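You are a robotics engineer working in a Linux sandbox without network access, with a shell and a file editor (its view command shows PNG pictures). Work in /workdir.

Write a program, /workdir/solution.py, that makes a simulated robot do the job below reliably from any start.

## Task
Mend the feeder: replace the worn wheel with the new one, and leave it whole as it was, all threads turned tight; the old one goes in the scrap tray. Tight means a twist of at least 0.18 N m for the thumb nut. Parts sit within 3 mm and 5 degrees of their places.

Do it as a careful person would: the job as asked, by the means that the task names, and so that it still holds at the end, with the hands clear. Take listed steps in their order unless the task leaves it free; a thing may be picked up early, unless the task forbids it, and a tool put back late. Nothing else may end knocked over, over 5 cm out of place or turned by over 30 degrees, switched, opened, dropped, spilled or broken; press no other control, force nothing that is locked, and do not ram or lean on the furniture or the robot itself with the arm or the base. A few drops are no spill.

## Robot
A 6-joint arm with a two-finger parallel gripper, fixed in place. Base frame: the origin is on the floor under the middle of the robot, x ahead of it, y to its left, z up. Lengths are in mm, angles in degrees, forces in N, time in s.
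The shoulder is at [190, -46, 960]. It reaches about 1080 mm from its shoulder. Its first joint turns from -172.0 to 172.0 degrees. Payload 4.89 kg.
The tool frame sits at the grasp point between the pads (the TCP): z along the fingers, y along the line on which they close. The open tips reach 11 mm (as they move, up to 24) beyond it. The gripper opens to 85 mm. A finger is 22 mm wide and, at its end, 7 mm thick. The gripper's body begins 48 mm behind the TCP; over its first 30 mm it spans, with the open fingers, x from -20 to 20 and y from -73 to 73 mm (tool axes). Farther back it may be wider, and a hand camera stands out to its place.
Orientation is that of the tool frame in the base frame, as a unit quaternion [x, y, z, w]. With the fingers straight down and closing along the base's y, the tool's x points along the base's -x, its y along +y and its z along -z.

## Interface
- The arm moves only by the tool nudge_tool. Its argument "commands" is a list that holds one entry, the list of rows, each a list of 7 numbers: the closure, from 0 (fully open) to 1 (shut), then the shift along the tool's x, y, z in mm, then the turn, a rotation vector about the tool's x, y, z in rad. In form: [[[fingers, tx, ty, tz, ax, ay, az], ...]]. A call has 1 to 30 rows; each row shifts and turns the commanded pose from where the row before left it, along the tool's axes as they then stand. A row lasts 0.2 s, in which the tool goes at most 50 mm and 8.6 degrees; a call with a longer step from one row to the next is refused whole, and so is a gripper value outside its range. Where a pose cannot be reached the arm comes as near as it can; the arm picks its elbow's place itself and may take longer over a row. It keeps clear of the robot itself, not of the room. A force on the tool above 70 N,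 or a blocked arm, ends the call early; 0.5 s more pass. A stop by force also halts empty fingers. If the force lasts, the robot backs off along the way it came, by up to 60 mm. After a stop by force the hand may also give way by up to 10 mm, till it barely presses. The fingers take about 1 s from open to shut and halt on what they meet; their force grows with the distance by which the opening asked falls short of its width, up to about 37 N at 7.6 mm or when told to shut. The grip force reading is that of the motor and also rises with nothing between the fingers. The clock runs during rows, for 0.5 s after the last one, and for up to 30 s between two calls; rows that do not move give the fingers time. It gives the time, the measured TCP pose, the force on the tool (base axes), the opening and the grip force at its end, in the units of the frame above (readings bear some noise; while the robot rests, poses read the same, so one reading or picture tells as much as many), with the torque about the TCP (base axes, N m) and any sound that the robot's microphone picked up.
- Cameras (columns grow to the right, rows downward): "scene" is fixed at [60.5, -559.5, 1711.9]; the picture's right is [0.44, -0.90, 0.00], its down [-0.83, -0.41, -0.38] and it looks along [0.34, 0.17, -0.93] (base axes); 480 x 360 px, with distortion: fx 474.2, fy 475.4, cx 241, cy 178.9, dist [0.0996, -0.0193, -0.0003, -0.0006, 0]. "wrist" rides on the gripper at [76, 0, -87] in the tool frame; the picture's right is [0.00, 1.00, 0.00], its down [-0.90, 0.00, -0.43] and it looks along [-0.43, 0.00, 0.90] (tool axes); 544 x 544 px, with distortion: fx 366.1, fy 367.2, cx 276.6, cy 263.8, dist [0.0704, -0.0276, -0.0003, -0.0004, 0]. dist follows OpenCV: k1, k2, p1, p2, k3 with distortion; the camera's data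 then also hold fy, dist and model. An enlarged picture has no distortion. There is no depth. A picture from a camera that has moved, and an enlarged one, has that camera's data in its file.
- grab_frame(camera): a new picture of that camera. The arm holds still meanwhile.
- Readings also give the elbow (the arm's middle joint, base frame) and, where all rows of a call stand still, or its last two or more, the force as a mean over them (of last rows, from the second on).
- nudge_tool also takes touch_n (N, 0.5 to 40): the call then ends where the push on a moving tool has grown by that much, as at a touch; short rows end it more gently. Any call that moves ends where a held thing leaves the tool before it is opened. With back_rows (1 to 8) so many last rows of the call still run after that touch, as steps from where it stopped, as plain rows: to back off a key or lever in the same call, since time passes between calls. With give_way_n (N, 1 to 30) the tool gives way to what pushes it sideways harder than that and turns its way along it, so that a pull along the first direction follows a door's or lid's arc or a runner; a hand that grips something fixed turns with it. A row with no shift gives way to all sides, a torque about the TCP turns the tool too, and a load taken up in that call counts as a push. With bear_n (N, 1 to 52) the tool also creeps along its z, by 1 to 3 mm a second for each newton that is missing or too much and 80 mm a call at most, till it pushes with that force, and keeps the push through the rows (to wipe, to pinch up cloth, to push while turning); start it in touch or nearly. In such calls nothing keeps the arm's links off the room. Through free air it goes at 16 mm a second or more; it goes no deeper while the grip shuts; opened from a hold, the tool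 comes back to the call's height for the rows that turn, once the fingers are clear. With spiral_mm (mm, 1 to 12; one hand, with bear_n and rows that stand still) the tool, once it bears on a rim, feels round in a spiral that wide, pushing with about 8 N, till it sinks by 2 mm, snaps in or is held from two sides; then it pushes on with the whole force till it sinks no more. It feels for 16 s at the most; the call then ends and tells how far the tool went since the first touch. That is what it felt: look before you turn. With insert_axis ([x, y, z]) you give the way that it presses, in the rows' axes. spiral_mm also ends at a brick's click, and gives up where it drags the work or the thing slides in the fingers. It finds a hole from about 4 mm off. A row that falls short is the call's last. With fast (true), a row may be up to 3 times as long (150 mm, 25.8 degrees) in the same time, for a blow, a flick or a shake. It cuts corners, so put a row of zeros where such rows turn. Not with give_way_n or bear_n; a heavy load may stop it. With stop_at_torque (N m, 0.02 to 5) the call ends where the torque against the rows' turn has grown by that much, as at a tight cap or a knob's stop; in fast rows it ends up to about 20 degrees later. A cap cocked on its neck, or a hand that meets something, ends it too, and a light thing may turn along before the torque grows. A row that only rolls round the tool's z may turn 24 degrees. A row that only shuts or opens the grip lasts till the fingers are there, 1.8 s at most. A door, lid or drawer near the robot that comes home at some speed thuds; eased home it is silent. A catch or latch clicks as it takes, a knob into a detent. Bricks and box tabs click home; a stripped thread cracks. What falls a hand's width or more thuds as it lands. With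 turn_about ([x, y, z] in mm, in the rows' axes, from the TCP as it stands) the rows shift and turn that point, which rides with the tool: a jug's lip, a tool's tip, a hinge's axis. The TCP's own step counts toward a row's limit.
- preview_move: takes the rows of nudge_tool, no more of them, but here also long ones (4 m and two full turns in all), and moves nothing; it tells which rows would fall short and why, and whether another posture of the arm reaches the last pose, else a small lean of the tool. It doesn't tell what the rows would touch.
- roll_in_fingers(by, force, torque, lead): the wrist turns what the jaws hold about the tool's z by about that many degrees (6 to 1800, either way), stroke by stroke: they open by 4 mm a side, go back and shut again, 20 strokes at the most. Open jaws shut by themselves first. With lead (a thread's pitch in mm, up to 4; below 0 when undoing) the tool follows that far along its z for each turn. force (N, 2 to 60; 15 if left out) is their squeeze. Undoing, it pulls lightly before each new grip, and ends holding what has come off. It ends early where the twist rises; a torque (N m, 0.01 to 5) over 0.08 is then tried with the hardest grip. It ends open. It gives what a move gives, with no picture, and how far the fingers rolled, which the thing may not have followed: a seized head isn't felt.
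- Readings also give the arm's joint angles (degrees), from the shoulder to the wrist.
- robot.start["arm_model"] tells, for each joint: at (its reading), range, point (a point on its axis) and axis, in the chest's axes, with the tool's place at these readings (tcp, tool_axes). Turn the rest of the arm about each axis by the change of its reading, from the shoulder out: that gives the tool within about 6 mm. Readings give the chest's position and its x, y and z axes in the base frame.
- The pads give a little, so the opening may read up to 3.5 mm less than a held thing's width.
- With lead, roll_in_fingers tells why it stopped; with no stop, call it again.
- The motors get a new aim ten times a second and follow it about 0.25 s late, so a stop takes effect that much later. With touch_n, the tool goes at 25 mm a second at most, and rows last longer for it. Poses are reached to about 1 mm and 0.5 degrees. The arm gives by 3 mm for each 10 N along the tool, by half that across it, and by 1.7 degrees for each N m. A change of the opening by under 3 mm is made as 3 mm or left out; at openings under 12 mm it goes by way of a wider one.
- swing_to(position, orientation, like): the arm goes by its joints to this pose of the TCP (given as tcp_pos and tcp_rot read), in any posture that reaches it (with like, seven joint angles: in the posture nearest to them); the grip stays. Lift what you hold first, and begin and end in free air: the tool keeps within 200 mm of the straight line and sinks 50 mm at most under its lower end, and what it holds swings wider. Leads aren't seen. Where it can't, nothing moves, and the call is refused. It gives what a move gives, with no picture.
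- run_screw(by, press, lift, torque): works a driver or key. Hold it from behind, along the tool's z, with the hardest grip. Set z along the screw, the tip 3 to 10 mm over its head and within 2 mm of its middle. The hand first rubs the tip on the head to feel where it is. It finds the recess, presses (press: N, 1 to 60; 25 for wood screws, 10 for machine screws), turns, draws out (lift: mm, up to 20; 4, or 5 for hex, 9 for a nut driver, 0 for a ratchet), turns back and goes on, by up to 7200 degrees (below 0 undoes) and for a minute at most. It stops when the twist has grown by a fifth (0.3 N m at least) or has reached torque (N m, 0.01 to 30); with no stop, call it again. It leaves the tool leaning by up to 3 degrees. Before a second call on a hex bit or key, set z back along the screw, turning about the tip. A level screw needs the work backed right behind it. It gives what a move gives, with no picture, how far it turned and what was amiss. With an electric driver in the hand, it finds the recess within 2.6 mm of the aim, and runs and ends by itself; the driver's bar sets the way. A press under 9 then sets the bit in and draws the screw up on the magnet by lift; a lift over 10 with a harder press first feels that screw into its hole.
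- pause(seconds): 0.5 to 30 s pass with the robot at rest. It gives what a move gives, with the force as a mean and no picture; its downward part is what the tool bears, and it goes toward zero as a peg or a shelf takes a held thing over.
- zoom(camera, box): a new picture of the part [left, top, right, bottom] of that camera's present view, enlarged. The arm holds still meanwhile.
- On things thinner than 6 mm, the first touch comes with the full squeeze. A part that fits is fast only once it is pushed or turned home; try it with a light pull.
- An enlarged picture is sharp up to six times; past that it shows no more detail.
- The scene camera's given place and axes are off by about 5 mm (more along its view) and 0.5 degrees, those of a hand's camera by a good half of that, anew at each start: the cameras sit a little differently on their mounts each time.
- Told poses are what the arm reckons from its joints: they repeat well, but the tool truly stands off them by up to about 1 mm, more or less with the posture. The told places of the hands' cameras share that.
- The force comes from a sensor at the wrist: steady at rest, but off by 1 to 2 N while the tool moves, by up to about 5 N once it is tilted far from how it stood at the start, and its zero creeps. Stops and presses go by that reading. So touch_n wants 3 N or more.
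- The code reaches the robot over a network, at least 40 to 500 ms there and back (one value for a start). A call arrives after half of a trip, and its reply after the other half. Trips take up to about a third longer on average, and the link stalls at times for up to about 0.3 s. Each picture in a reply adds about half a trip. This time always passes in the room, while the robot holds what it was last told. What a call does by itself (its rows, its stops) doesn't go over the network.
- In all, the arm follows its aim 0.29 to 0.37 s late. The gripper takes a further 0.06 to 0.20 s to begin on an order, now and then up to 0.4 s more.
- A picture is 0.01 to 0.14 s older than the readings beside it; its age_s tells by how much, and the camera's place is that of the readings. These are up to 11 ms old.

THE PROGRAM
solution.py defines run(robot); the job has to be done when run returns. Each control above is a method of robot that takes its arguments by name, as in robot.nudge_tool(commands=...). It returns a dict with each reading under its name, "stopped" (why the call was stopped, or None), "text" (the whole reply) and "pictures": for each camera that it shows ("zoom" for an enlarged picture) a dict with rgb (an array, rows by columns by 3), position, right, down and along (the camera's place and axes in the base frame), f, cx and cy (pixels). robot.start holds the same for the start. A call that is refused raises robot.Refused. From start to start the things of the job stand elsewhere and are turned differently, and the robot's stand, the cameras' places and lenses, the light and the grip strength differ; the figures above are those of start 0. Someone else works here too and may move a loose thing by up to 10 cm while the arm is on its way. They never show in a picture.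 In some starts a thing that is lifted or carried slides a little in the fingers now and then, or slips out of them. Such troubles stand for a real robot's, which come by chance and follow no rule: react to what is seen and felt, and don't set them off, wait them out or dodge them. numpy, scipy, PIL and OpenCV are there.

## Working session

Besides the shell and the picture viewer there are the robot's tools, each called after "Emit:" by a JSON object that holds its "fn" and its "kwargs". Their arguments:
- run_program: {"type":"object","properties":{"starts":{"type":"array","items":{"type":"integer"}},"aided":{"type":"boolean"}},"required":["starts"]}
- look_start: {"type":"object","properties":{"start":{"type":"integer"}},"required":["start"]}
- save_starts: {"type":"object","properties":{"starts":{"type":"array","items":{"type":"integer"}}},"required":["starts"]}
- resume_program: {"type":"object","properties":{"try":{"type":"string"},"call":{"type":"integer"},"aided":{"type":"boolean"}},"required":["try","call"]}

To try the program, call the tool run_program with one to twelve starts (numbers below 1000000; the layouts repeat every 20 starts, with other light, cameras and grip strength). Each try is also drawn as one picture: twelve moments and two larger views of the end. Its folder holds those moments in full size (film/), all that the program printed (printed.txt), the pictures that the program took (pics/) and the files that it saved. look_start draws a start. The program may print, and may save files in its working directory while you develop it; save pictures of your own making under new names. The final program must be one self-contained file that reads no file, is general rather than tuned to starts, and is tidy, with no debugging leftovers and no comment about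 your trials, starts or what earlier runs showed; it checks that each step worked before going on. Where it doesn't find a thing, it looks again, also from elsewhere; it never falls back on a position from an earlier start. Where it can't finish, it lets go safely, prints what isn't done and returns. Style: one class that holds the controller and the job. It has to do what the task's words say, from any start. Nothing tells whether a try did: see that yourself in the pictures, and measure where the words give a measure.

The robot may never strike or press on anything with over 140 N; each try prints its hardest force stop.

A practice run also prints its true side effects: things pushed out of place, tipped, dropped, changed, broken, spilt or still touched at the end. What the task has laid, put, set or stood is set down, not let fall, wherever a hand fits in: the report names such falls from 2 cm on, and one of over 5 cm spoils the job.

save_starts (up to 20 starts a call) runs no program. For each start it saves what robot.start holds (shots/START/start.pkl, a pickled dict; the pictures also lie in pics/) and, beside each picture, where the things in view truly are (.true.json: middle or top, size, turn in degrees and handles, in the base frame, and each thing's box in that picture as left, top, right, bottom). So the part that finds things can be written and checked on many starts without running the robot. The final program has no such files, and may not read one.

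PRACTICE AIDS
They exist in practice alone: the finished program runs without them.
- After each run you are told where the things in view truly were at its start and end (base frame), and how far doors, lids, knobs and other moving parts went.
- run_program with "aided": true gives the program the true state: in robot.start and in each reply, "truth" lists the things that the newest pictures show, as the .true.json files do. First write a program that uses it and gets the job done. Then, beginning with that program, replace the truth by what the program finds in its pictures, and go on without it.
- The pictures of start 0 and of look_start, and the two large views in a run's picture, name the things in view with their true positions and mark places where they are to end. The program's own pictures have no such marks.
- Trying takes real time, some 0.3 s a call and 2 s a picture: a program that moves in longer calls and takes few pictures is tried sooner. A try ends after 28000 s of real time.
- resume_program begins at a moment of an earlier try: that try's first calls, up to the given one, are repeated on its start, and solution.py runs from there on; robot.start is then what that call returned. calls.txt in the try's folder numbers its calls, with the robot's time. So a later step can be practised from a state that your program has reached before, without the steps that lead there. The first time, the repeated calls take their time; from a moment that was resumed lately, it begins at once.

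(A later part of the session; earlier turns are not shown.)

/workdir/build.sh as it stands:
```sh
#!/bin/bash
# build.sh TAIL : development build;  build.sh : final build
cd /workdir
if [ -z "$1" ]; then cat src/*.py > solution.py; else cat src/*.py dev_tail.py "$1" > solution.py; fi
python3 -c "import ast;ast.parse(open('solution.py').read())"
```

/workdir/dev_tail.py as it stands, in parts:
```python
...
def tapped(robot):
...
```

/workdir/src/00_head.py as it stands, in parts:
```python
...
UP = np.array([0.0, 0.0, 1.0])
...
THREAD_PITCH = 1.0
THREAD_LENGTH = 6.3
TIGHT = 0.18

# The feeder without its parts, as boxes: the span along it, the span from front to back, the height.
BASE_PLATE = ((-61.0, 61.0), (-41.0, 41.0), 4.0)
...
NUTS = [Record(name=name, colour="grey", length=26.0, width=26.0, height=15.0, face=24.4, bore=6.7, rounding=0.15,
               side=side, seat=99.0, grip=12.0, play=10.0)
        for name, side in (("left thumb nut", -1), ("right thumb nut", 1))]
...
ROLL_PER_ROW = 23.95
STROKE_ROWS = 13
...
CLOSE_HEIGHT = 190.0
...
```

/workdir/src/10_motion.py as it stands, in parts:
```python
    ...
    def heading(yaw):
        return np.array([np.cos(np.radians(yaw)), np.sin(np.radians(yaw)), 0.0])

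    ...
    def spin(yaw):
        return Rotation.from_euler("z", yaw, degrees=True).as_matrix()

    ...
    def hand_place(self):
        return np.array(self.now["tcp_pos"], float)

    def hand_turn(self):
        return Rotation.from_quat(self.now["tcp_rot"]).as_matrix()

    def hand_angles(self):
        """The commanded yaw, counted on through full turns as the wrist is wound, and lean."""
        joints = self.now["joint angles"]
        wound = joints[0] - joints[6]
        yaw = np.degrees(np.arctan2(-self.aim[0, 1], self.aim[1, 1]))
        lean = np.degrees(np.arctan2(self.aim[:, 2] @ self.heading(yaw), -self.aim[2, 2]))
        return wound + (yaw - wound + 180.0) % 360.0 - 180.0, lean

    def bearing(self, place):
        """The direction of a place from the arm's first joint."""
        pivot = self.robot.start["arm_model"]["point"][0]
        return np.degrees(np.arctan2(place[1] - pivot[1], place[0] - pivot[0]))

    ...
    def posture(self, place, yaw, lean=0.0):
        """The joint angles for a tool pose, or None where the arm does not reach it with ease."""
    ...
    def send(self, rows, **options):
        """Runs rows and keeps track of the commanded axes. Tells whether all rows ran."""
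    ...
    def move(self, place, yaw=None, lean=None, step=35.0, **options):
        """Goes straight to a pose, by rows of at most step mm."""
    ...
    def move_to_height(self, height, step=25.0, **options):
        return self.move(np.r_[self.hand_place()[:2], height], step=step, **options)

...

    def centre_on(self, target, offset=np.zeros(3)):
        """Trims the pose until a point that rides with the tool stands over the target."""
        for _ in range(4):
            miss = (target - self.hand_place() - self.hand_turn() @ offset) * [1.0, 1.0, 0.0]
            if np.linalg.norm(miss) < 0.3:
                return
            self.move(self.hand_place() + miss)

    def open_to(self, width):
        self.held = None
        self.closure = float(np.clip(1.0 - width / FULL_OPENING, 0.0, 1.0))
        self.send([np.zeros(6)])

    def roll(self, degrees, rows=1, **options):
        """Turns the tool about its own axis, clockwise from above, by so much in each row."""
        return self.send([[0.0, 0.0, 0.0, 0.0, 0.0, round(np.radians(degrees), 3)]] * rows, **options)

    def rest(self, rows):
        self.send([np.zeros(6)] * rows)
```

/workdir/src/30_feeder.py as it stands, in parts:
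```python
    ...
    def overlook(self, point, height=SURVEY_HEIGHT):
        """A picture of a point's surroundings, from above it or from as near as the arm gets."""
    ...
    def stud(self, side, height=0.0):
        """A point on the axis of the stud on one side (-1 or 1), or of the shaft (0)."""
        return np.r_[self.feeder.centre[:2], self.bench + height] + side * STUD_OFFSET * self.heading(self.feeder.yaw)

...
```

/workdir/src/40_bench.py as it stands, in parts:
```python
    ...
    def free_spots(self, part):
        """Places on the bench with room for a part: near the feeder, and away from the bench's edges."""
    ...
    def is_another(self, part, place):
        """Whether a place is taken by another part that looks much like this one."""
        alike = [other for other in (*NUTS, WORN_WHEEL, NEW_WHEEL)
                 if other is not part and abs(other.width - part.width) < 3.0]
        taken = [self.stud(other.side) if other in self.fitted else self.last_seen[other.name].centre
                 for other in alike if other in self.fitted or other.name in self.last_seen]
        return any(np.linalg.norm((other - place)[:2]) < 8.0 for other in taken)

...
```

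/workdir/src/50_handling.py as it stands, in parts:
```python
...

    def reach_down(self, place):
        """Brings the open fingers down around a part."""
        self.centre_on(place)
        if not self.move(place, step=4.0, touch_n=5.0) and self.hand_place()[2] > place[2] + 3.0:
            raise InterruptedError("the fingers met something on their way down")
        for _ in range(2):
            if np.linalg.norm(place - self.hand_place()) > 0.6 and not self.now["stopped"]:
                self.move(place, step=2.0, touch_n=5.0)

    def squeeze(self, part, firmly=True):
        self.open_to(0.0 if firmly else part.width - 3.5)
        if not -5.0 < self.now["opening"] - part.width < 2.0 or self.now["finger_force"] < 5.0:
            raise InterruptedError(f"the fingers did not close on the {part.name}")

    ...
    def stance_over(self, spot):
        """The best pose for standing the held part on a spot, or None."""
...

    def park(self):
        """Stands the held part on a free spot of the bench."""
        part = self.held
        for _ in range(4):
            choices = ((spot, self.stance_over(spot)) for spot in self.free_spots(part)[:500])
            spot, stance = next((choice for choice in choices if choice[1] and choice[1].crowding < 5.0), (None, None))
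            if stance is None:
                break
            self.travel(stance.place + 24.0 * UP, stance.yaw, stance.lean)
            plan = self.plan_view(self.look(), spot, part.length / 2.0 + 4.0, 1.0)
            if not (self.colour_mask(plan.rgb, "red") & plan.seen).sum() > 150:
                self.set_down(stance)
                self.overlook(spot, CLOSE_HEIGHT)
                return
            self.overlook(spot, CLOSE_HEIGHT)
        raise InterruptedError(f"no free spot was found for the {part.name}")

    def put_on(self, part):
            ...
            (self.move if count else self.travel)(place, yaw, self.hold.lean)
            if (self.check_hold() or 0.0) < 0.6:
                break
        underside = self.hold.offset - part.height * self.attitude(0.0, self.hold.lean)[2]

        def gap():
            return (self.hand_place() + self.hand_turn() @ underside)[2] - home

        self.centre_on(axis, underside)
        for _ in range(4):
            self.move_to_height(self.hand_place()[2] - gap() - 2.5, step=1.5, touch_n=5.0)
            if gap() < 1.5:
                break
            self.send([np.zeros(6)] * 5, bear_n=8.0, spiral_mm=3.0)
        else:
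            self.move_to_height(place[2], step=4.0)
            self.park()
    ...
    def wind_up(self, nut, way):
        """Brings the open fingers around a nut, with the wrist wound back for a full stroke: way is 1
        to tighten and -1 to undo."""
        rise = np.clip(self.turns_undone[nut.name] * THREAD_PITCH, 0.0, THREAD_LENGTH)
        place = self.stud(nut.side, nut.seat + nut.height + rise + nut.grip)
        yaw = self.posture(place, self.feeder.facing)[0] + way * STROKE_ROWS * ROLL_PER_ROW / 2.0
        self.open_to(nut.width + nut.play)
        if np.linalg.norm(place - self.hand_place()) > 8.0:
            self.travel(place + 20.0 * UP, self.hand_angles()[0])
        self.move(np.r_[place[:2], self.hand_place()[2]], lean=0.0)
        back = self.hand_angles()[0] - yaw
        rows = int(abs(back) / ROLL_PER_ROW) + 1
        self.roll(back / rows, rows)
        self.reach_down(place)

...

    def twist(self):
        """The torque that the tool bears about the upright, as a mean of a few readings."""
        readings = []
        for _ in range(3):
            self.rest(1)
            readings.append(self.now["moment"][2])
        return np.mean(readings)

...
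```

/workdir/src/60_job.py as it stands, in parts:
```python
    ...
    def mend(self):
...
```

```bash
cd /workdir; python3 - <<'EOF'
p='src/50_handling.py'; s=open(p).read()
old=s[s.index("    def twist(self):"):]
new='''    def run_down(self, nut):
        """Turns a nut down its thread in a light grip until it meets the cover. If it binds early, it
        is backed off and started again."""
        for _ in range(14):
            self.wind_up(nut, 1)
            self.squeeze(nut, firmly=False)
            self.move_to_height(self.hand_place()[2] - 1.0)
            start = self.hand_angles()[0]
            bound = not self.roll(ROLL_PER_ROW, STROKE_ROWS, stop_at_torque=0.1)
            turned = start - self.hand_angles()[0]
            self.turns_undone[nut.name] -= turned / 360.0
            if bound and self.turns_undone[nut.name] < 1.5:
                return
            if bound:
                self.roll(-turned / STROKE_ROWS, STROKE_ROWS)
                self.turns_undone[nut.name] += turned / 360.0
        raise InterruptedError(f"the {nut.name} did not run down")

    def tighten(self, nut):
        """Draws a nut up, then turns it on by small steps until the wrist reads a twist well over
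        what counts as tight. Gives that twist."""
        if self.turns_undone[nut.name] > 0.0:
            self.run_down(nut)
        self.wind_up(nut, 0)
        self.now = self.robot.roll_in_fingers(by=720.0, force=20.0, torque=DRAW_UP, lead=THREAD_PITCH)
        self.aim = self.hand_turn()
        self.turns_undone[nut.name] = 0.0
        self.wind_up(nut, 0)
        idle = []
        for _ in range(4):
            self.rest(1)
            idle.append(self.now["moment"][2])
        self.squeeze(nut)
        for _ in range(30):
            self.roll(1.2)
            twist = self.now["moment"][2] - np.mean(idle)
            if twist > TIGHT + 0.07:
                self.open_to(nut.width + nut.play)
                return twist
        raise InterruptedError(f"the {nut.name} did not come tight")
'''
s=s.replace(old,new)
s=s.replace('''        """Brings the open fingers around a nut, with the wrist wound back for a full stroke: way is 1
        to tighten and -1 to undo."""''','''        """Brings the open fingers around a nut, with the wrist wound back for a full stroke: way is 1
        to tighten, -1 to undo and 0 for the middle of the wrist's range."""''')
old=s[s.index("    def reach_down("):s.index("    def squeeze(")]
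new='''    def reach_down(self, place):
        """Brings the open fingers down around a part."""
        self.centre_on(place, within=0.8)
        if not self.move(place, step=4.0, touch_n=5.0) and self.hand_place()[2] > place[2] + 3.0:
            raise InterruptedError("the fingers met something on their way down")
        for _ in range(2):
            if np.linalg.norm(place - self.hand_place()) > 1.1 and not self.now["stopped"]:
                self.move(place, step=2.0, touch_n=5.0)

'''
s=s.replace(old,new)
s=s.replace('''        self.move(np.r_[place[:2], self.hand_place()[2]], lean=0.0)
        back = self.hand_angles()[0] - yaw
        rows = int(abs(back) / ROLL_PER_ROW) + 1
        self.roll(back / rows, rows)
''','''        if abs(self.hand_angles()[1]) > 0.7:
            self.move(self.hand_place(), lean=0.0)
        back = self.hand_angles()[0] - yaw
        rows = int(abs(back) / ROLL_PER_ROW) + 1
        self.roll(back / rows, rows)
''')
s=s.replace("self.centre_on(axis, underside)","self.centre_on(axis, 0.3, underside)")
s=s.replace('''    def park(self):
        """Stands the held part on a free spot of the bench."""
        part = self.held
        for _ in range(4):
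            choices = ((spot, self.stance_over(spot)) for spot in self.free_spots(part)[:500])
            spot, stance = next((choice for choice in choices if choice[1] and choice[1].crowding < 5.0), (None, None))
            if stance is None:
                break
''','''    def parking_spot(self):
        """A free spot for the held part, well within the reach of an upright hand, and the pose there."""
        for spot in self.free_spots(self.held)[:600]:
            farther = spot + 20.0 * (UP + self.heading(self.bearing(spot)))
            stance = self.posture(farther, self.bearing(spot)) is not None and self.stance_over(spot)
            if stance and stance.crowding < 5.0:
                return spot, stance
        raise InterruptedError(f"no free spot was found for the {self.held.name}")

    def park(self):
        """Stands the held part on a free spot of the bench."""
        part = self.held
        for _ in range(4):
            spot, stance = self.parking_spot()
''')
s=s.replace('''            self.overlook(spot, CLOSE_HEIGHT)
        raise InterruptedError(f"no free spot was found for the {part.name}")''','''            self.overlook(spot, CLOSE_HEIGHT)
        raise InterruptedError(f"the spots chosen for the {part.name} were taken")''')
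open(p,'w').write(s)

p='src/10_motion.py'; s=open(p).read()
s=s.replace('''    def centre_on(self, target, offset=np.zeros(3)):''','''    def centre_on(self, target, within, offset=np.zeros(3)):''').replace("if np.linalg.norm(miss) < 0.3:","if np.linalg.norm(miss) < within:")
open(p,'w').write(s)
p='src/00_head.py'; s=open(p).read()
s=s.replace("TIGHT = 0.18\n","TIGHT = 0.18\nDRAW_UP = 0.3\n")
open(p,'w').write(s)
p='src/60_job.py'; s=open(p).read()
s=s.replace("tries=6","tries=12")
open(p,'w').write(s)
EOF
cat > d_drop.py <<'EOF'
def run(robot):
    import sys, random
    tap,j=tapped(robot)
    rnd=random.Random(int(abs(sum(robot.start['tcp_pos']))*100)+SEED)
    follow,look=j.follow,j.look; pend={}; count={}
    def loc(c): return np.round(np.r_[((np.array(c)-j.stud(0))@j.spin(j.feeder.yaw))]).astype(int)
    def f(poses,**o):
        if j.held and sys._getframe(1).f_code.co_name=='travel' and len(poses)>4 and count.get(j.held.name,0)<MAXD and rnd.random()<PROB(j):
            k=rnd.randrange(1,len(poses)); part=j.held; count[part.name]=count.get(part.name,0)+1
            follow(poses[:k]); at=j.hand_place(); c=j.closure
            j.closure=1-(part.width+8)/85; j.held=None
            try: follow(poses[k:k+2] or poses[-1:])
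            finally: j.held=part; j.closure=1.0
            pend['p']=(part.name,loc(at),tap.n)
            j.send([np.zeros(6)]); j.send([np.zeros(6)])
            return follow(poses[-1:])
        return follow(poses,**o)
    def l(*a):
        v=look(*a)
        if pend:
            key={'cover':'feeder cover'}.get(pend['p'][0],pend['p'][0].replace('left ','').replace('right ',''))
            ts=[t for t in tap.truth or [] if t['name']==key and 'centre' in t]
            if key=='thumb nut': ts=[t for t in ts if not j.is_another(NUTS['right' in pend['p'][0]],np.array(t['centre']))]
            if ts: print('DROP',*pend.pop('p'),'->',*[(str(loc(t['centre'])),t['tilt']) for t in ts])
        return v
    j.follow=f; j.look=l
    import builtins; pr=builtins.print
    globals()['print']=lambda *a: None if 'slipped' in str(a[0]) and pend else pr(*a)
    try: j.mend()
    except Exception: print(traceback.format_exc()[-1500:])
SEED=1; MAXD=2
PROB=lambda j: 0.5
EOF
./build.sh d_drop.py; nproc
```

```text
2
```

Emit:
{"fn": "run_program", "kwargs": {"starts": [0,3,5,6,7,9,11,12,13,14,16,17], "aided": true}}

```text
start 0: the program ran to its end; ended at 725 s after 434 calls; force stops 11, the hardest at 124 N; side effects: feeder nut on the floor; picture: runs/018_start0/film.png
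truly, at the start (base frame, mm): new wheel middle [350.0, -444.0, 748.0], turned -169.0 degrees; spacer bush middle [455.0, -530.0, 824.0], turned -90.0 degrees; feeder cover middle [455.0, -530.0, 835.0], turned -90.0 degrees; thumb nut middle [455.0, -488.0, 846.0], turned -90.0 degrees; thumb nut middle [455.0, -572.0, 846.0], turned -90.0 degrees; worn wheel middle [455.0, -530.0, 809.0], turned -90.0 degrees; scrap tray top [431.0, -285.0, 744.0], turned -124.0 degrees
truly, at the end (base frame, mm): new wheel middle [350.0, -444.0, 748.0], turned -169.0 degrees; feeder cover middle [455.0, -530.0, 835.0], turned -90.0 degrees; thumb nut middle [455.0, -572.0, 846.0], turned -90.0 degrees; feeder leaflet middle [623.0, -430.0, 873.0], turned -98.0 degrees; scrap tray middle [431.0, -285.0, 752.0], turned -124.0 degrees
] 99 -> ('[-206 -736 -728]', 90)
Trying again: the arm was stopped: stopped in row 4: the force on the tool passed its limit at 112 N (the readings are from after the stop); the commanded pose is now the measured one.
Trying again: the arm was stopped: stopped in row 4: the force on the tool passed its limit at 82 N (the readings are from after the stop); the commanded pose is now the measured one.
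Trying again: the arm was stopped: stopped in row 4: the force on the tool passed its limit at 83 N (the readings are from after the stop); the commanded pose is now the measured one.
Trying again: the arm was stopped: stopped in row 4: the force on the tool passed its limit at 70 N (the readings are from after the stop); the commanded pose is now the measured one.
Trying again: the arm was stopped: stopped in row 4: the force on the tool passed its limit at 124 N (the readings are from after the stop); the commanded pose is now the measured one.
Trying again: the arm was stopped: stopped in row 4: the force on the tool passed its limit at 119 N (the readings are from after the stop); the commanded pose is now the measured one.
Trying again: the arm was stopped: stopped in row 3: the force on the tool passed its limit at 70 N (the readings are from after the stop); the commanded pose is now the measured one.
Trying again: the arm was stopped: stopped in row 3: the force on the tool passed its limit at 70 N (the readings are from after the stop); the commanded pose is now the measured one.
Trying again: the arm was stopped: stopped in row 4: the force on the tool passed its limit at 93 N (the readings are from after the stop); the commanded pose is now the measured one.
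Trying again: the arm was stopped: stopped in row 4: the force on the tool passed its limit at 90 N (the readings are from after the stop); the commanded pose is now the measured one.
Trying again: the arm was stopped: stopped in row 3: the force on the tool passed its limit at 114 N (the readings are from after the stop); the commanded pose is now the measured one.
Giving up: the arm was stopped: stopped in row 3: the force on the tool passed its limit at 114 N (the readings are from after the stop); the commanded pose is now the measured one. Not done: take off the left thumb nut; take off the right thumb nut; take off the cover; take off the spacer bush; put the worn wheel in the scrap tray; fit the new wheel; fit the spacer bush; fit the cover; fit the left thumb nut; fit the right thumb nut.

start 3: the program ran to its end; ended at 1316 s after 917 calls; force stops 4, the hardest at 115 N; side effects: none; picture: runs/018_start3/film.png
truly, at the start (base frame, mm): new wheel middle [796.0, 322.0, 748.0], turned -155.0 degrees; feeder cover middle [630.0, 355.0, 835.0], turned 0.0 degrees; thumb nut middle [588.0, 355.0, 846.0], turned 0.0 degrees; thumb nut middle [672.0, 355.0, 846.0], turned 0.0 degrees; scrap tray top [454.0, 322.0, 744.0], turned -80.0 degrees; yellow plug middle [173.0, 233.0, 747.0], turned -90.0 degrees; blue plug middle [105.0, 295.0, 746.0], turned -90.0 degrees; scrap tray middle [454.0, 322.0, 752.0], turned -80.0 degrees
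truly, at the end (base frame, mm): new wheel middle [796.0, 322.0, 748.0], turned -155.0 degrees; feeder cover middle [630.0, 355.0, 835.0], turned 0.0 degrees; thumb nut middle [610.0, 455.0, 747.0], turned -118.0 degrees; thumb nut middle [545.0, 412.0, 752.0], turned 70.0 degrees; scrap tray top [454.0, 322.0, 744.0], turned -80.0 degrees; scrap tray middle [454.0, 322.0, 752.0], turned -80.0 degrees
   [heard] thud 153 268.8 f<travel<park<put_aside
DROP right thumb nut [-65  49 120] 153 -> ('[-85  56  12]', 90)
Trying again: the arm was stopped: stopped in row 3: the force on the tool passed its limit at 94 N (the readings are from after the stop); the commanded pose is now the measured one.
Trying again: the arm was stopped: stopped in row 3: the force on the tool passed its limit at 83 N (the readings are from after the stop); the commanded pose is now the measured one.
Trying again: the arm was stopped: stopped in row 10: the force on the tool passed its limit at 115 N (the readings are from after the stop); the commanded pose is now the measured one.
Trying again: the arm was stopped: stopped in row 4: the force on the tool passed its limit at 70 N (the readings are from after the stop); the commanded pose is now the measured one.
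Giving up: the right thumb nut was not found. Not done: take off the right thumb nut; take off the cover; take off the spacer bush; put the worn wheel in the scrap tray; fit the new wheel; fit the spacer bush; fit the cover; fit the left thumb nut; fit the right thumb nut.

start 5: the program ran to its end; ended at 1478 s after 804 calls; force stops 11, the hardest at 98 N; side effects: none; picture: runs/018_start5/film.png
truly, at the start (base frame, mm): new wheel middle [427.0, -743.0, 748.0], turned -112.0 degrees; spacer bush middle [455.0, -630.0, 824.0], turned -90.0 degrees; feeder cover middle [455.0, -630.0, 835.0], turned -90.0 degrees; thumb nut middle [455.0, -588.0, 846.0], turned -90.0 degrees; thumb nut middle [455.0, -672.0, 846.0], turned -90.0 degrees; worn wheel middle [455.0, -630.0, 809.0], turned -90.0 degrees; scrap tray top [485.0, -473.0, 744.0], turned 33.0 degrees
truly, at the end (base frame, mm): new wheel middle [427.0, -743.0, 748.0], turned -112.0 degrees; feeder cover middle [455.0, -630.0, 835.0], turned -90.0 degrees; thumb nut middle [398.0, -523.0, 747.0], turned -74.0 degrees; scrap tray top [485.0, -473.0, 744.0], turned 33.0 degrees; scrap tray middle [485.0, -473.0, 752.0], turned 33.0 degrees; feeder leaflet middle [715.0, -554.0, 873.0], turned -92.0 degrees
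de
DROP right thumb nut [-35  62 113] 158 -> ('[-12  51  13]', 90)
Trying again: the arm was stopped: stopped in row 3: the force on the tool passed its limit at 84 N (the readings are from after the stop); the commanded pose is now the measured one.
Trying again: the arm was stopped: stopped in row 3: the force on the tool passed its limit at 81 N (the readings are from after the stop); the commanded pose is now the measured one.
Trying again: the arm was stopped: stopped in row 3: the force on the tool passed its limit at 84 N (the readings are from after the stop); the commanded pose is now the measured one.
Trying again: the arm was stopped: stopped in row 3: the force on the tool passed its limit at 98 N (the readings are from after the stop); the commanded pose is now the measured one.
Trying again: the arm was stopped: stopped in row 3: the force on the tool passed its limit at 83 N (the readings are from after the stop); the commanded pose is now the measured one.
Trying again: the arm was stopped: stopped in row 3: the force on the tool passed its limit at 79 N (the readings are from after the stop); the commanded pose is now the measured one.
Trying again: the arm was stopped: stopped in row 2: the force on the tool passed its limit at 85 N (the readings are from after the stop); the commanded pose is now the measured one.
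Trying again: the arm was stopped: stopped in row 3: the force on the tool passed its limit at 84 N (the readings are from after the stop); the commanded pose is now the measured one.
Trying again: the arm was stopped: stopped in row 3: the force on the tool passed its limit at 84 N (the readings are from after the stop); the commanded pose is now the measured one.
Trying again: the arm was stopped: stopped in row 3: the force on the tool passed its limit at 83 N (the readings are from after the stop); the commanded pose is now the measured one.
Trying again: the arm was stopped: stopped in row 3: the force on the tool passed its limit at 83 N (the readings are from after the stop); the commanded pose is now the measured one.
Giving up: the arm was stopped: stopped in row 3: the force on the tool passed its limit at 83 N (the readings are from after the stop); the commanded pose is now the measured one. Not done: take off the right thumb nut; take off the cover; take off the spacer bush; put the worn wheel in the scrap tray; fit the new wheel; fit the spacer bush; fit the cover; fit the left thumb nut; fit the right thumb nut.

start 6: the program ran to its end; ended at 2016 s after 1249 calls; force stops 11, the hardest at 112 N; side effects: none; picture: runs/018_start6/film.png
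truly, at the start (base frame, mm): new wheel middle [567.0, 270.0, 748.0], turned -124.0 degrees; feeder cover middle [630.0, 355.0, 835.0], turned 0.0 degrees; thumb nut middle [588.0, 355.0, 846.0], turned 0.0 degrees; thumb nut middle [672.0, 355.0, 846.0], turned 0.0 degrees; worn wheel middle [630.0, 355.0, 809.0], turned 0.0 degrees; scrap tray top [391.0, 399.0, 744.0], turned 13.0 degrees; insulating tape middle [270.0, 745.0, 749.0], turned 180.0 degrees; wiring chart middle [-100.0, 684.0, 873.0], turned 0.0 degrees; scrap tray middle [391.0, 399.0, 752.0], turned 13.0 degrees; blue plug middle [105.0, 295.0, 746.0], turned -90.0 degrees
truly, at the end (base frame, mm): new wheel middle [630.0, 355.0, 809.0], turned 79.0 degrees; feeder cover middle [631.0, 355.0, 835.0], turned 0.0 degrees; thumb nut middle [588.0, 355.0, 846.0], turned -16.0 degrees; thumb nut middle [613.0, 483.0, 752.0], turned -58.0 degrees; worn wheel middle [392.0, 398.0, 752.0], turned 5.0 degrees; scrap tray top [391.0, 399.0, 744.0], turned 13.0 degrees; scrap tray middle [391.0, 399.0, 752.0], turned 13.0 degrees
-1 146] 640 -> ('[47 53  7]', 0)
Trying again: the left thumb nut is not where it was seen.
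Trying again: the left thumb nut needed a better grip.
The left thumb nut is drawn up with 0.27 N m.
DROP right thumb nut [ -8 143  49] 827 -> ('[-16 128  12]', 90)
Trying again: the arm was stopped: stopped in row 3: the force on the tool passed its limit at 70 N (the readings are from after the stop); the commanded pose is now the measured one.
Trying again: the arm was stopped: stopped in row 3: the force on the tool passed its limit at 112 N (the readings are from after the stop); the commanded pose is now the measured one.
Trying again: the arm was stopped: stopped in row 3: the force on the tool passed its limit at 84 N (the readings are from after the stop); the commanded pose is now the measured one.
Trying again: the arm was stopped: stopped in row 3: the force on the tool passed its limit at 87 N (the readings are from after the stop); the commanded pose is now the measured one.
Trying again: the arm was stopped: stopped in row 3: the force on the tool passed its limit at 87 N (the readings are from after the stop); the commanded pose is now the measured one.
Trying again: the arm was stopped: stopped in row 3: the force on the tool passed its limit at 85 N (the readings are from after the stop); the commanded pose is now the measured one.
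Trying again: the arm was stopped: stopped in row 3: the force on the tool passed its limit at 109 N (the readings are from after the stop); the commanded pose is now the measured one.
Trying again: the arm was stopped: stopped in row 3: the force on the tool passed its limit at 107 N (the readings are from after the stop); the commanded pose is now the measured one.
Trying again: the arm was stopped: stopped in row 3: the force on the tool passed its limit at 88 N (the readings are from after the stop); the commanded pose is now the measured one.
Trying again: the arm was stopped: stopped in row 3: the force on the tool passed its limit at 87 N (the readings are from after the stop); the commanded pose is now the measured one.
Trying again: the arm was stopped: stopped in row 3: the force on the tool passed its limit at 87 N (the readings are from after the stop); the commanded pose is now the measured one.
Giving up: the arm was stopped: stopped in row 3: the force on the tool passed its limit at 87 N (the readings are from after the stop); the commanded pose is now the measured one. Not done: fit the right thumb nut.

start 7: the program ran to its end; ended at 1364 s after 713 calls; force stops 0; side effects: none; picture: runs/018_start7/film.png
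truly, at the start (base frame, mm): new wheel middle [542.0, -765.0, 748.0], turned -54.0 degrees; feeder cover middle [455.0, -730.0, 835.0], turned -90.0 degrees; thumb nut middle [455.0, -688.0, 846.0], turned -90.0 degrees; thumb nut middle [455.0, -772.0, 846.0], turned -90.0 degrees; scrap tray top [412.0, -539.0, 744.0], turned -108.0 degrees
truly, at the end (base frame, mm): feeder cover middle [455.0, -730.0, 835.0], turned -90.0 degrees; thumb nut middle [455.0, -688.0, 846.0], turned -79.0 degrees; thumb nut middle [455.0, -772.0, 846.0], turned 70.0 degrees; worn wheel middle [412.0, -539.0, 752.0], turned -104.0 degrees; scrap tray middle [412.0, -539.0, 752.0], turned -108.0 degrees; feeder leaflet middle [744.0, -776.0, 873.0], turned -79.0 degrees
DROP right thumb nut [-22  79  82] 152 -> ('[-25  83   7]', 0)
DROP spacer bush [  0 -37 109] 198 -> ('[ 14 -89   9]', 90)
Trying again: the spacer bush is not where it was seen.
Trying again: the worn wheel slipped out of the fingers.
DROP new wheel [-35 -28 126] 357 -> ('[-112 -123    8]', 0)
DROP cover [-126   63   99] 447 -> ('[-116  122    4]', 180)
DROP cover [-211  100   48] 471 -> ('[-218  111    4]', 180)
The left thumb nut is drawn up with 0.32 N m.
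Trying again: the right thumb nut is not where it was seen.
The right thumb nut is drawn up with 0.28 N m.
The feeder is mended.

start 9: the program ran to its end; ended at 1422 s after 895 calls; force stops 3, the hardest at 176 N; side effects: none; picture: runs/018_start9/film.png
truly, at the start (base frame, mm): new wheel middle [366.0, -524.0, 748.0], turned -84.0 degrees; feeder cover middle [405.0, -680.0, 835.0], turned -90.0 degrees; thumb nut middle [405.0, -638.0, 846.0], turned -90.0 degrees; thumb nut middle [405.0, -722.0, 846.0], turned -90.0 degrees; worn wheel middle [405.0, -680.0, 809.0], turned -90.0 degrees; scrap tray top [459.0, -459.0, 744.0], turned -68.0 degrees; wiring chart middle [734.0, 50.0, 873.0], turned -90.0 degrees; insulating tape middle [795.0, -320.0, 749.0], turned 90.0 degrees; blue plug middle [345.0, -154.0, 746.0], turned -180.0 degrees; scrap tray middle [459.0, -459.0, 752.0], turned -68.0 degrees
truly, at the end (base frame, mm): 
DROP right thumb nut [  8  48 133] 153 -> ('[-97 226   7]', 0)
DROP spacer bush [-95   7 104] 205 -> ('[-97   6   7]', 0)
DROP worn wheel [-203   50   63] 234 -> ('[-186   55   15]', 90)
Trying again: the spacer bush needed a better grip.
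The left thumb nut is drawn up with 0.30 N m.
Trying again: the arm was stopped: stopped in row 4: the force on the tool passed its limit at 70 N (the readings are from after the stop); the commanded pose is now the measured one.
Trying again: the arm was stopped: stopped in row 4: the force on the tool passed its limit at 70 N (the readings are from after the stop); the commanded pose is now the measured one.
Trying again: the right thumb nut is not where it was seen.
Trying again: the right thumb nut is not where it was seen.
Trying again: the arm was stopped: stopped in row 4: the force on the tool passed its limit at 176 N (the readings are from after the stop); the commanded pose is now the measured one.
Giving up: the right thumb nut was not found. Not done: fit the right thumb nut.

start 11: the program ran to its end; ended at 758 s after 445 calls; force stops 11, the hardest at 114 N; side effects: none; picture: runs/018_start11/film.png
truly, at the start (base frame, mm): new wheel middle [585.0, -579.0, 748.0], turned 169.0 degrees; feeder cover middle [505.0, -580.0, 835.0], turned -90.0 degrees; thumb nut middle [505.0, -538.0, 846.0], turned -90.0 degrees; thumb nut middle [505.0, -622.0, 846.0], turned -90.0 degrees; scrap tray top [453.0, -434.0, 744.0], turned -171.0 degrees; blue plug middle [445.0, -55.0, 746.0], turned 180.0 degrees; yellow plug middle [383.0, -123.0, 747.0], turned 180.0 degrees; wiring chart middle [834.0, 150.0, 873.0], turned -90.0 degrees
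truly, at the end (base frame, mm): new wheel middle [585.0, -579.0, 748.0], turned 169.0 degrees; feeder cover middle [505.0, -580.0, 835.0], turned -90.0 degrees; thumb nut middle [434.0, -562.0, 747.0], turned -128.0 degrees; thumb nut middle [623.0, -539.0, 747.0], turned 12.0 degrees; scrap tray top [453.0, -434.0, 744.0], turned -171.0 degrees; blue plug middle [445.0, -55.0, 746.0], turned 180.0 degrees; yellow plug middle [383.0, -123.0, 747.0], turned 180.0 degrees; insulating tape middle [895.0, -220.0, 749.0], turned 90.0 degrees; wiring chart middle [834.0, 150.0, 873.0], turned -90.0 degrees; scrap tray middle [453.0, -434.0, 752.0], turned -171.0 degrees
n: the arm was stopped: stopped in row 4: the force on the tool passed its limit at 70 N (the readings are from after the stop); the commanded pose is now the measured one.
Trying again: the arm was stopped: stopped in row 3: the force on the tool passed its limit at 83 N (the readings are from after the stop); the commanded pose is now the measured one.
Trying again: the arm was stopped: stopped in row 3: the force on the tool passed its limit at 85 N (the readings are from after the stop); the commanded pose is now the measured one.
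Trying again: the arm was stopped: stopped in row 3: the force on the tool passed its limit at 81 N (the readings are from after the stop); the commanded pose is now the measured one.
Trying again: the arm was stopped: stopped in row 3: the force on the tool passed its limit at 92 N (the readings are from after the stop); the commanded pose is now the measured one.
Trying again: the arm was stopped: stopped in row 3: the force on the tool passed its limit at 76 N (the readings are from after the stop); the commanded pose is now the measured one.
Trying again: the right thumb nut is not where it was seen.
Trying again: the arm was stopped: stopped in row 3: the force on the tool passed its limit at 78 N (the readings are from after the stop); the commanded pose is now the measured one.
Trying again: the arm was stopped: stopped in row 4: the force on the tool passed its limit at 114 N (the readings are from after the stop); the commanded pose is now the measured one.
Trying again: the arm was stopped: stopped in row 3: the force on the tool passed its limit at 85 N (the readings are from after the stop); the commanded pose is now the measured one.
Trying again: the arm was stopped: stopped in row 3: the force on the tool passed its limit at 78 N (the readings are from after the stop); the commanded pose is now the measured one.
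Giving up: the arm was stopped: stopped in row 3: the force on the tool passed its limit at 78 N (the readings are from after the stop); the commanded pose is now the measured one. Not done: take off the right thumb nut; take off the cover; take off the spacer bush; put the worn wheel in the scrap tray; fit the new wheel; fit the spacer bush; fit the cover; fit the left thumb nut; fit the right thumb nut.
The hand could not be cleared: the arm was stopped: stopped in row 3: the force on the tool passed its limit at 85 N (the readings are from after the stop); the commanded pose is now the measured one.

start 12: the program ran to its end; ended at 92 s after 87 calls; force stops 0; side effects: none; picture: runs/018_start12/film.png
truly, at the start (base frame, mm): new wheel middle [849.0, 425.0, 748.0], turned 139.0 degrees; feeder cover middle [730.0, 355.0, 835.0], turned 0.0 degrees; thumb nut middle [688.0, 355.0, 846.0], turned 0.0 degrees; thumb nut middle [772.0, 355.0, 846.0], turned 0.0 degrees; worn wheel middle [730.0, 355.0, 809.0], turned 0.0 degrees; scrap tray top [520.0, 307.0, 744.0], turned -10.0 degrees
truly, at the end (base frame, mm): new wheel middle [849.0, 425.0, 748.0], turned 139.0 degrees; feeder cover middle [730.0, 355.0, 835.0], turned 0.0 degrees; thumb nut middle [688.0, 355.0, 846.0], turned 0.0 degrees; thumb nut middle [772.0, 355.0, 846.0], turned 0.0 degrees; worn wheel middle [730.0, 355.0, 809.0], turned 0.0 degrees; scrap tray top [520.0, 307.0, 744.0], turned -10.0 degrees; wiring chart middle [0.0, 684.0, 873.0], turned 0.0 degrees
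Trying again: the arm cannot look there.
Trying again: the arm cannot look there.
Trying again: the arm cannot look there.
Trying again: the arm cannot look there.
Trying again: the arm cannot look there.
Trying again: the arm cannot look there.
Trying again: the arm cannot look there.
Trying again: the arm cannot look there.
Trying again: the arm cannot look there.
Trying again: the arm cannot look there.
Trying again: the arm cannot look there.
Trying again: the arm cannot look there.
Giving up: the arm cannot look there. Not done: look the work over; take off the left thumb nut; take off the right thumb nut; take off the cover; take off the spacer bush; put the worn wheel in the scrap tray; fit the new wheel; fit the spacer bush; fit the cover; fit the left thumb nut; fit the right thumb nut.

start 13: the program ran to its end; ended at 1396 s after 865 calls; force stops 11, the hardest at 130 N; side effects: none; picture: runs/018_start13/film.png
truly, at the start (base frame, mm): new wheel middle [371.0, -488.0, 748.0], turned -65.0 degrees; feeder cover middle [455.0, -580.0, 835.0], turned -90.0 degrees; thumb nut middle [455.0, -538.0, 846.0], turned -90.0 degrees; thumb nut middle [455.0, -622.0, 846.0], turned -90.0 degrees; scrap tray top [463.0, -389.0, 744.0], turned -82.0 degrees; yellow plug middle [333.0, -123.0, 747.0], turned -180.0 degrees; blue plug middle [395.0, -54.0, 746.0], turned -180.0 degrees; scrap tray middle [463.0, -389.0, 752.0], turned -82.0 degrees
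truly, at the end (base frame, mm): 
 -74  53] 296 -> ('[-76 -76   8]', 0)
DROP new wheel [-11 -11 143] 319 -> ('[  -4 -141    8]', 180)
Trying again: the spacer bush needed a better grip.
DROP spacer bush [-11  48 113] 380 -> ('[ 0  1 84]', 180)
The left thumb nut is drawn up with 0.28 N m.
Trying again: the arm was stopped: stopped in row 4: the force on the tool passed its limit at 70 N (the readings are from after the stop); the commanded pose is now the measured one.
Trying again: the arm was stopped: stopped in row 3: the force on the tool passed its limit at 79 N (the readings are from after the stop); the commanded pose is now the measured one.
Trying again: the arm was stopped: stopped in row 3: the force on the tool passed its limit at 84 N (the readings are from after the stop); the commanded pose is now the measured one.
Trying again: the arm was stopped: stopped in row 3: the force on the tool passed its limit at 104 N (the readings are from after the stop); the commanded pose is now the measured one.
Trying again: the arm was stopped: stopped in row 4: the force on the tool passed its limit at 87 N (the readings are from after the stop); the commanded pose is now the measured one.
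Trying again: the arm was stopped: stopped in row 4: the force on the tool passed its limit at 84 N (the readings are from after the stop); the commanded pose is now the measured one.
Trying again: the arm was stopped: stopped in row 4: the force on the tool passed its limit at 70 N (the readings are from after the stop); the commanded pose is now the measured one.
Trying again: the arm was stopped: stopped in row 3: the force on the tool passed its limit at 87 N (the readings are from after the stop); the commanded pose is now the measured one.
Trying again: the arm was stopped: stopped in row 4: the force on the tool passed its limit at 130 N (the readings are from after the stop); the commanded pose is now the measured one.
Trying again: the arm was stopped: stopped in row 3: the force on the tool passed its limit at 82 N (the readings are from after the stop); the commanded pose is now the measured one.
Trying again: the arm was stopped: stopped in row 4: the force on the tool passed its limit at 123 N (the readings are from after the stop); the commanded pose is now the measured one.
Giving up: the arm was stopped: stopped in row 4: the force on the tool passed its limit at 123 N (the readings are from after the stop); the commanded pose is now the measured one. Not done: fit the right thumb nut.

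start 14: the program ran to its end; ended at 1236 s after 778 calls; force stops 0; side effects: none; picture: runs/018_start14/film.png
truly, at the start (base frame, mm): new wheel middle [358.0, -642.0, 748.0], turned 51.0 degrees; feeder cover middle [455.0, -630.0, 835.0], turned -90.0 degrees; thumb nut middle [455.0, -588.0, 846.0], turned -90.0 degrees; thumb nut middle [455.0, -672.0, 846.0], turned -90.0 degrees; worn wheel middle [455.0, -630.0, 809.0], turned -90.0 degrees; scrap tray top [432.0, -401.0, 744.0], turned -112.0 degrees
truly, at the end (base frame, mm): new wheel middle [456.0, -630.0, 809.0], turned 20.0 degrees; feeder cover middle [456.0, -629.0, 835.0], turned -90.0 degrees; thumb nut middle [455.0, -588.0, 846.0], turned -64.0 degrees; thumb nut middle [455.0, -672.0, 846.0], turned -100.0 degrees; worn wheel middle [432.0, -401.0, 752.0], turned -115.0 degrees; scrap tray top [432.0, -401.0, 744.0], turned -112.0 degrees; feeder leaflet middle [657.0, -629.0, 873.0], turned -84.0 degrees; scrap tray middle [432.0, -401.0, 752.0], turned -112.0 degrees
DROP spacer bush [ -7 -15 138] 374 -> ('[  -8 -123    9]', 90)
Trying again: the spacer bush is not where it was seen.
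DROP spacer bush [-24 -54  77] 446 -> ('[-48 -74   9]', 90)
Trying again: the left thumb nut needed a better grip.
The left thumb nut is drawn up with 0.45 N m.
DROP left thumb nut [-88 -39 113] 558 -> ('[-42   0 106]', 0)
The right thumb nut is drawn up with 0.42 N m.
The feeder is mended.

start 16: the program ran to its end; ended at 498 s after 251 calls; force stops 0; side effects: feeder bush is still touched; picture: runs/018_start16/film.png
truly, at the start (base frame, mm): new wheel middle [624.0, -697.0, 748.0], turned 102.0 degrees; feeder cover middle [505.0, -580.0, 835.0], turned -90.0 degrees; thumb nut middle [505.0, -538.0, 846.0], turned -90.0 degrees; thumb nut middle [505.0, -622.0, 846.0], turned -90.0 degrees; worn wheel middle [505.0, -580.0, 809.0], turned -90.0 degrees; scrap tray top [376.0, -667.0, 744.0], turned -137.0 degrees; scrap tray middle [376.0, -667.0, 752.0], turned -137.0 degrees
truly, at the end (base frame, mm): new wheel middle [624.0, -697.0, 748.0], turned 102.0 degrees; spacer bush middle [443.0, -492.0, 770.0], turned -16.0 degrees; feeder cover middle [566.0, -361.0, 744.0], turned -90.0 degrees; thumb nut middle [564.0, -471.0, 747.0], turned -67.0 degrees; worn wheel middle [505.0, -580.0, 809.0], turned -90.0 degrees; scrap tray top [376.0, -667.0, 744.0], turned -137.0 degrees; scrap tray middle [376.0, -667.0, 752.0], turned -137.0 degrees; yellow plug middle [383.0, -123.0, 747.0], turned -180.0 degrees; feeder leaflet middle [803.0, -627.0, 873.0], turned -79.0 degrees; blue plug middle [445.0, -54.0, 746.0], turned -180.0 degrees
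DROP left thumb nut [-127   -1   49] 100 -> ('[-136    0    7]', 0)
DROP spacer bush [-97 -45  52] 200 -> ('[-88 -63   9]', 90)
Trying again: the spacer bush is not where it was seen.
Trying again: no free spot was found for the spacer bush.
Trying again: no free spot was found for the spacer bush.
Trying again: no free spot was found for the spacer bush.
Trying again: no free spot was found for the spacer bush.
Trying again: no free spot was found for the spacer bush.
Trying again: no free spot was found for the spacer bush.
Trying again: no free spot was found for the spacer bush.
Trying again: no free spot was found for the spacer bush.
Trying again: no free spot was found for the spacer bush.
Trying again: no free spot was found for the spacer bush.
Giving up: no free spot was found for the spacer bush. Not done: take off the spacer bush; put the worn wheel in the scrap tray; fit the new wheel; fit the spacer bush; fit the cover; fit the left thumb nut; fit the right thumb nut.
Trying again: no free spot was found for the spacer bush.
Trying again: no free spot was found for the spacer bush.
Trying again: no free spot was found for the spacer bush.
The hand could not be cleared: no free spot was found for the spacer bush.

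start 17: the program ran to its end; ended at 712 s after 465 calls; force stops 11, the hardest at 111 N; side effects: feeder nut on the floor; picture: runs/018_start17/film.png
truly, at the start (base frame, mm): new wheel middle [459.0, -825.0, 748.0], turned 40.0 degrees; spacer bush middle [505.0, -630.0, 824.0], turned -90.0 degrees; feeder cover middle [505.0, -630.0, 835.0], turned -90.0 degrees; thumb nut middle [505.0, -588.0, 846.0], turned -90.0 degrees; thumb nut middle [505.0, -672.0, 846.0], turned -90.0 degrees; worn wheel middle [505.0, -630.0, 809.0], turned -90.0 degrees; scrap tray top [468.0, -494.0, 744.0], turned -171.0 degrees; yellow plug middle [383.0, -173.0, 747.0], turned -180.0 degrees; blue plug middle [445.0, -104.0, 746.0], turned -180.0 degrees; scrap tray middle [468.0, -494.0, 752.0], turned -171.0 degrees
truly, at the end (base frame, mm): new wheel middle [459.0, -825.0, 748.0], turned 40.0 degrees; spacer bush middle [505.0, -630.0, 824.0], turned -90.0 degrees; feeder cover middle [505.0, -630.0, 835.0], turned -90.0 degrees; thumb nut middle [505.0, -672.0, 846.0], turned -90.0 degrees; worn wheel middle [505.0, -630.0, 809.0], turned -90.0 degrees; scrap tray top [468.0, -494.0, 744.0], turned -171.0 degrees; scrap tray middle [468.0, -494.0, 752.0], turned -171.0 degrees; feeder leaflet middle [729.0, -567.0, 873.0], turned -78.0 degrees
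146] 104 -> ('[-615 -759 -728]', 90)
Trying again: the arm was stopped: stopped in row 6: the force on the tool passed its limit at 84 N (the readings are from after the stop); the commanded pose is now the measured one.
Trying again: the arm was stopped: stopped in row 6: the force on the tool passed its limit at 84 N (the readings are from after the stop); the commanded pose is now the measured one.
Trying again: the arm was stopped: stopped in row 7: the force on the tool passed its limit at 77 N (the readings are from after the stop); the commanded pose is now the measured one.
Trying again: the arm was stopped: stopped in row 3: the force on the tool passed its limit at 84 N (the readings are from after the stop); the commanded pose is now the measured one.
Trying again: the arm was stopped: stopped in row 3: the force on the tool passed its limit at 87 N (the readings are from after the stop); the commanded pose is now the measured one.
Trying again: the arm was stopped: stopped in row 3: the force on the tool passed its limit at 84 N (the readings are from after the stop); the commanded pose is now the measured one.
Trying again: the arm was stopped: stopped in row 3: the force on the tool passed its limit at 111 N (the readings are from after the stop); the commanded pose is now the measured one.
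Trying again: the arm was stopped: stopped in row 3: the force on the tool passed its limit at 84 N (the readings are from after the stop); the commanded pose is now the measured one.
Trying again: the arm was stopped: stopped in row 3: the force on the tool passed its limit at 96 N (the readings are from after the stop); the commanded pose is now the measured one.
Trying again: the arm was stopped: stopped in row 3: the force on the tool passed its limit at 96 N (the readings are from after the stop); the commanded pose is now the measured one.
Trying again: the arm was stopped: stopped in row 3: the force on the tool passed its limit at 86 N (the readings are from after the stop); the commanded pose is now the measured one.
Giving up: the arm was stopped: stopped in row 3: the force on the tool passed its limit at 86 N (the readings are from after the stop); the commanded pose is now the measured one. Not done: take off the left thumb nut; take off the right thumb nut; take off the cover; take off the spacer bush; put the worn wheel in the scrap tray; fit the new wheel; fit the spacer bush; fit the cover; fit the left thumb nut; fit the right thumb nut.
```

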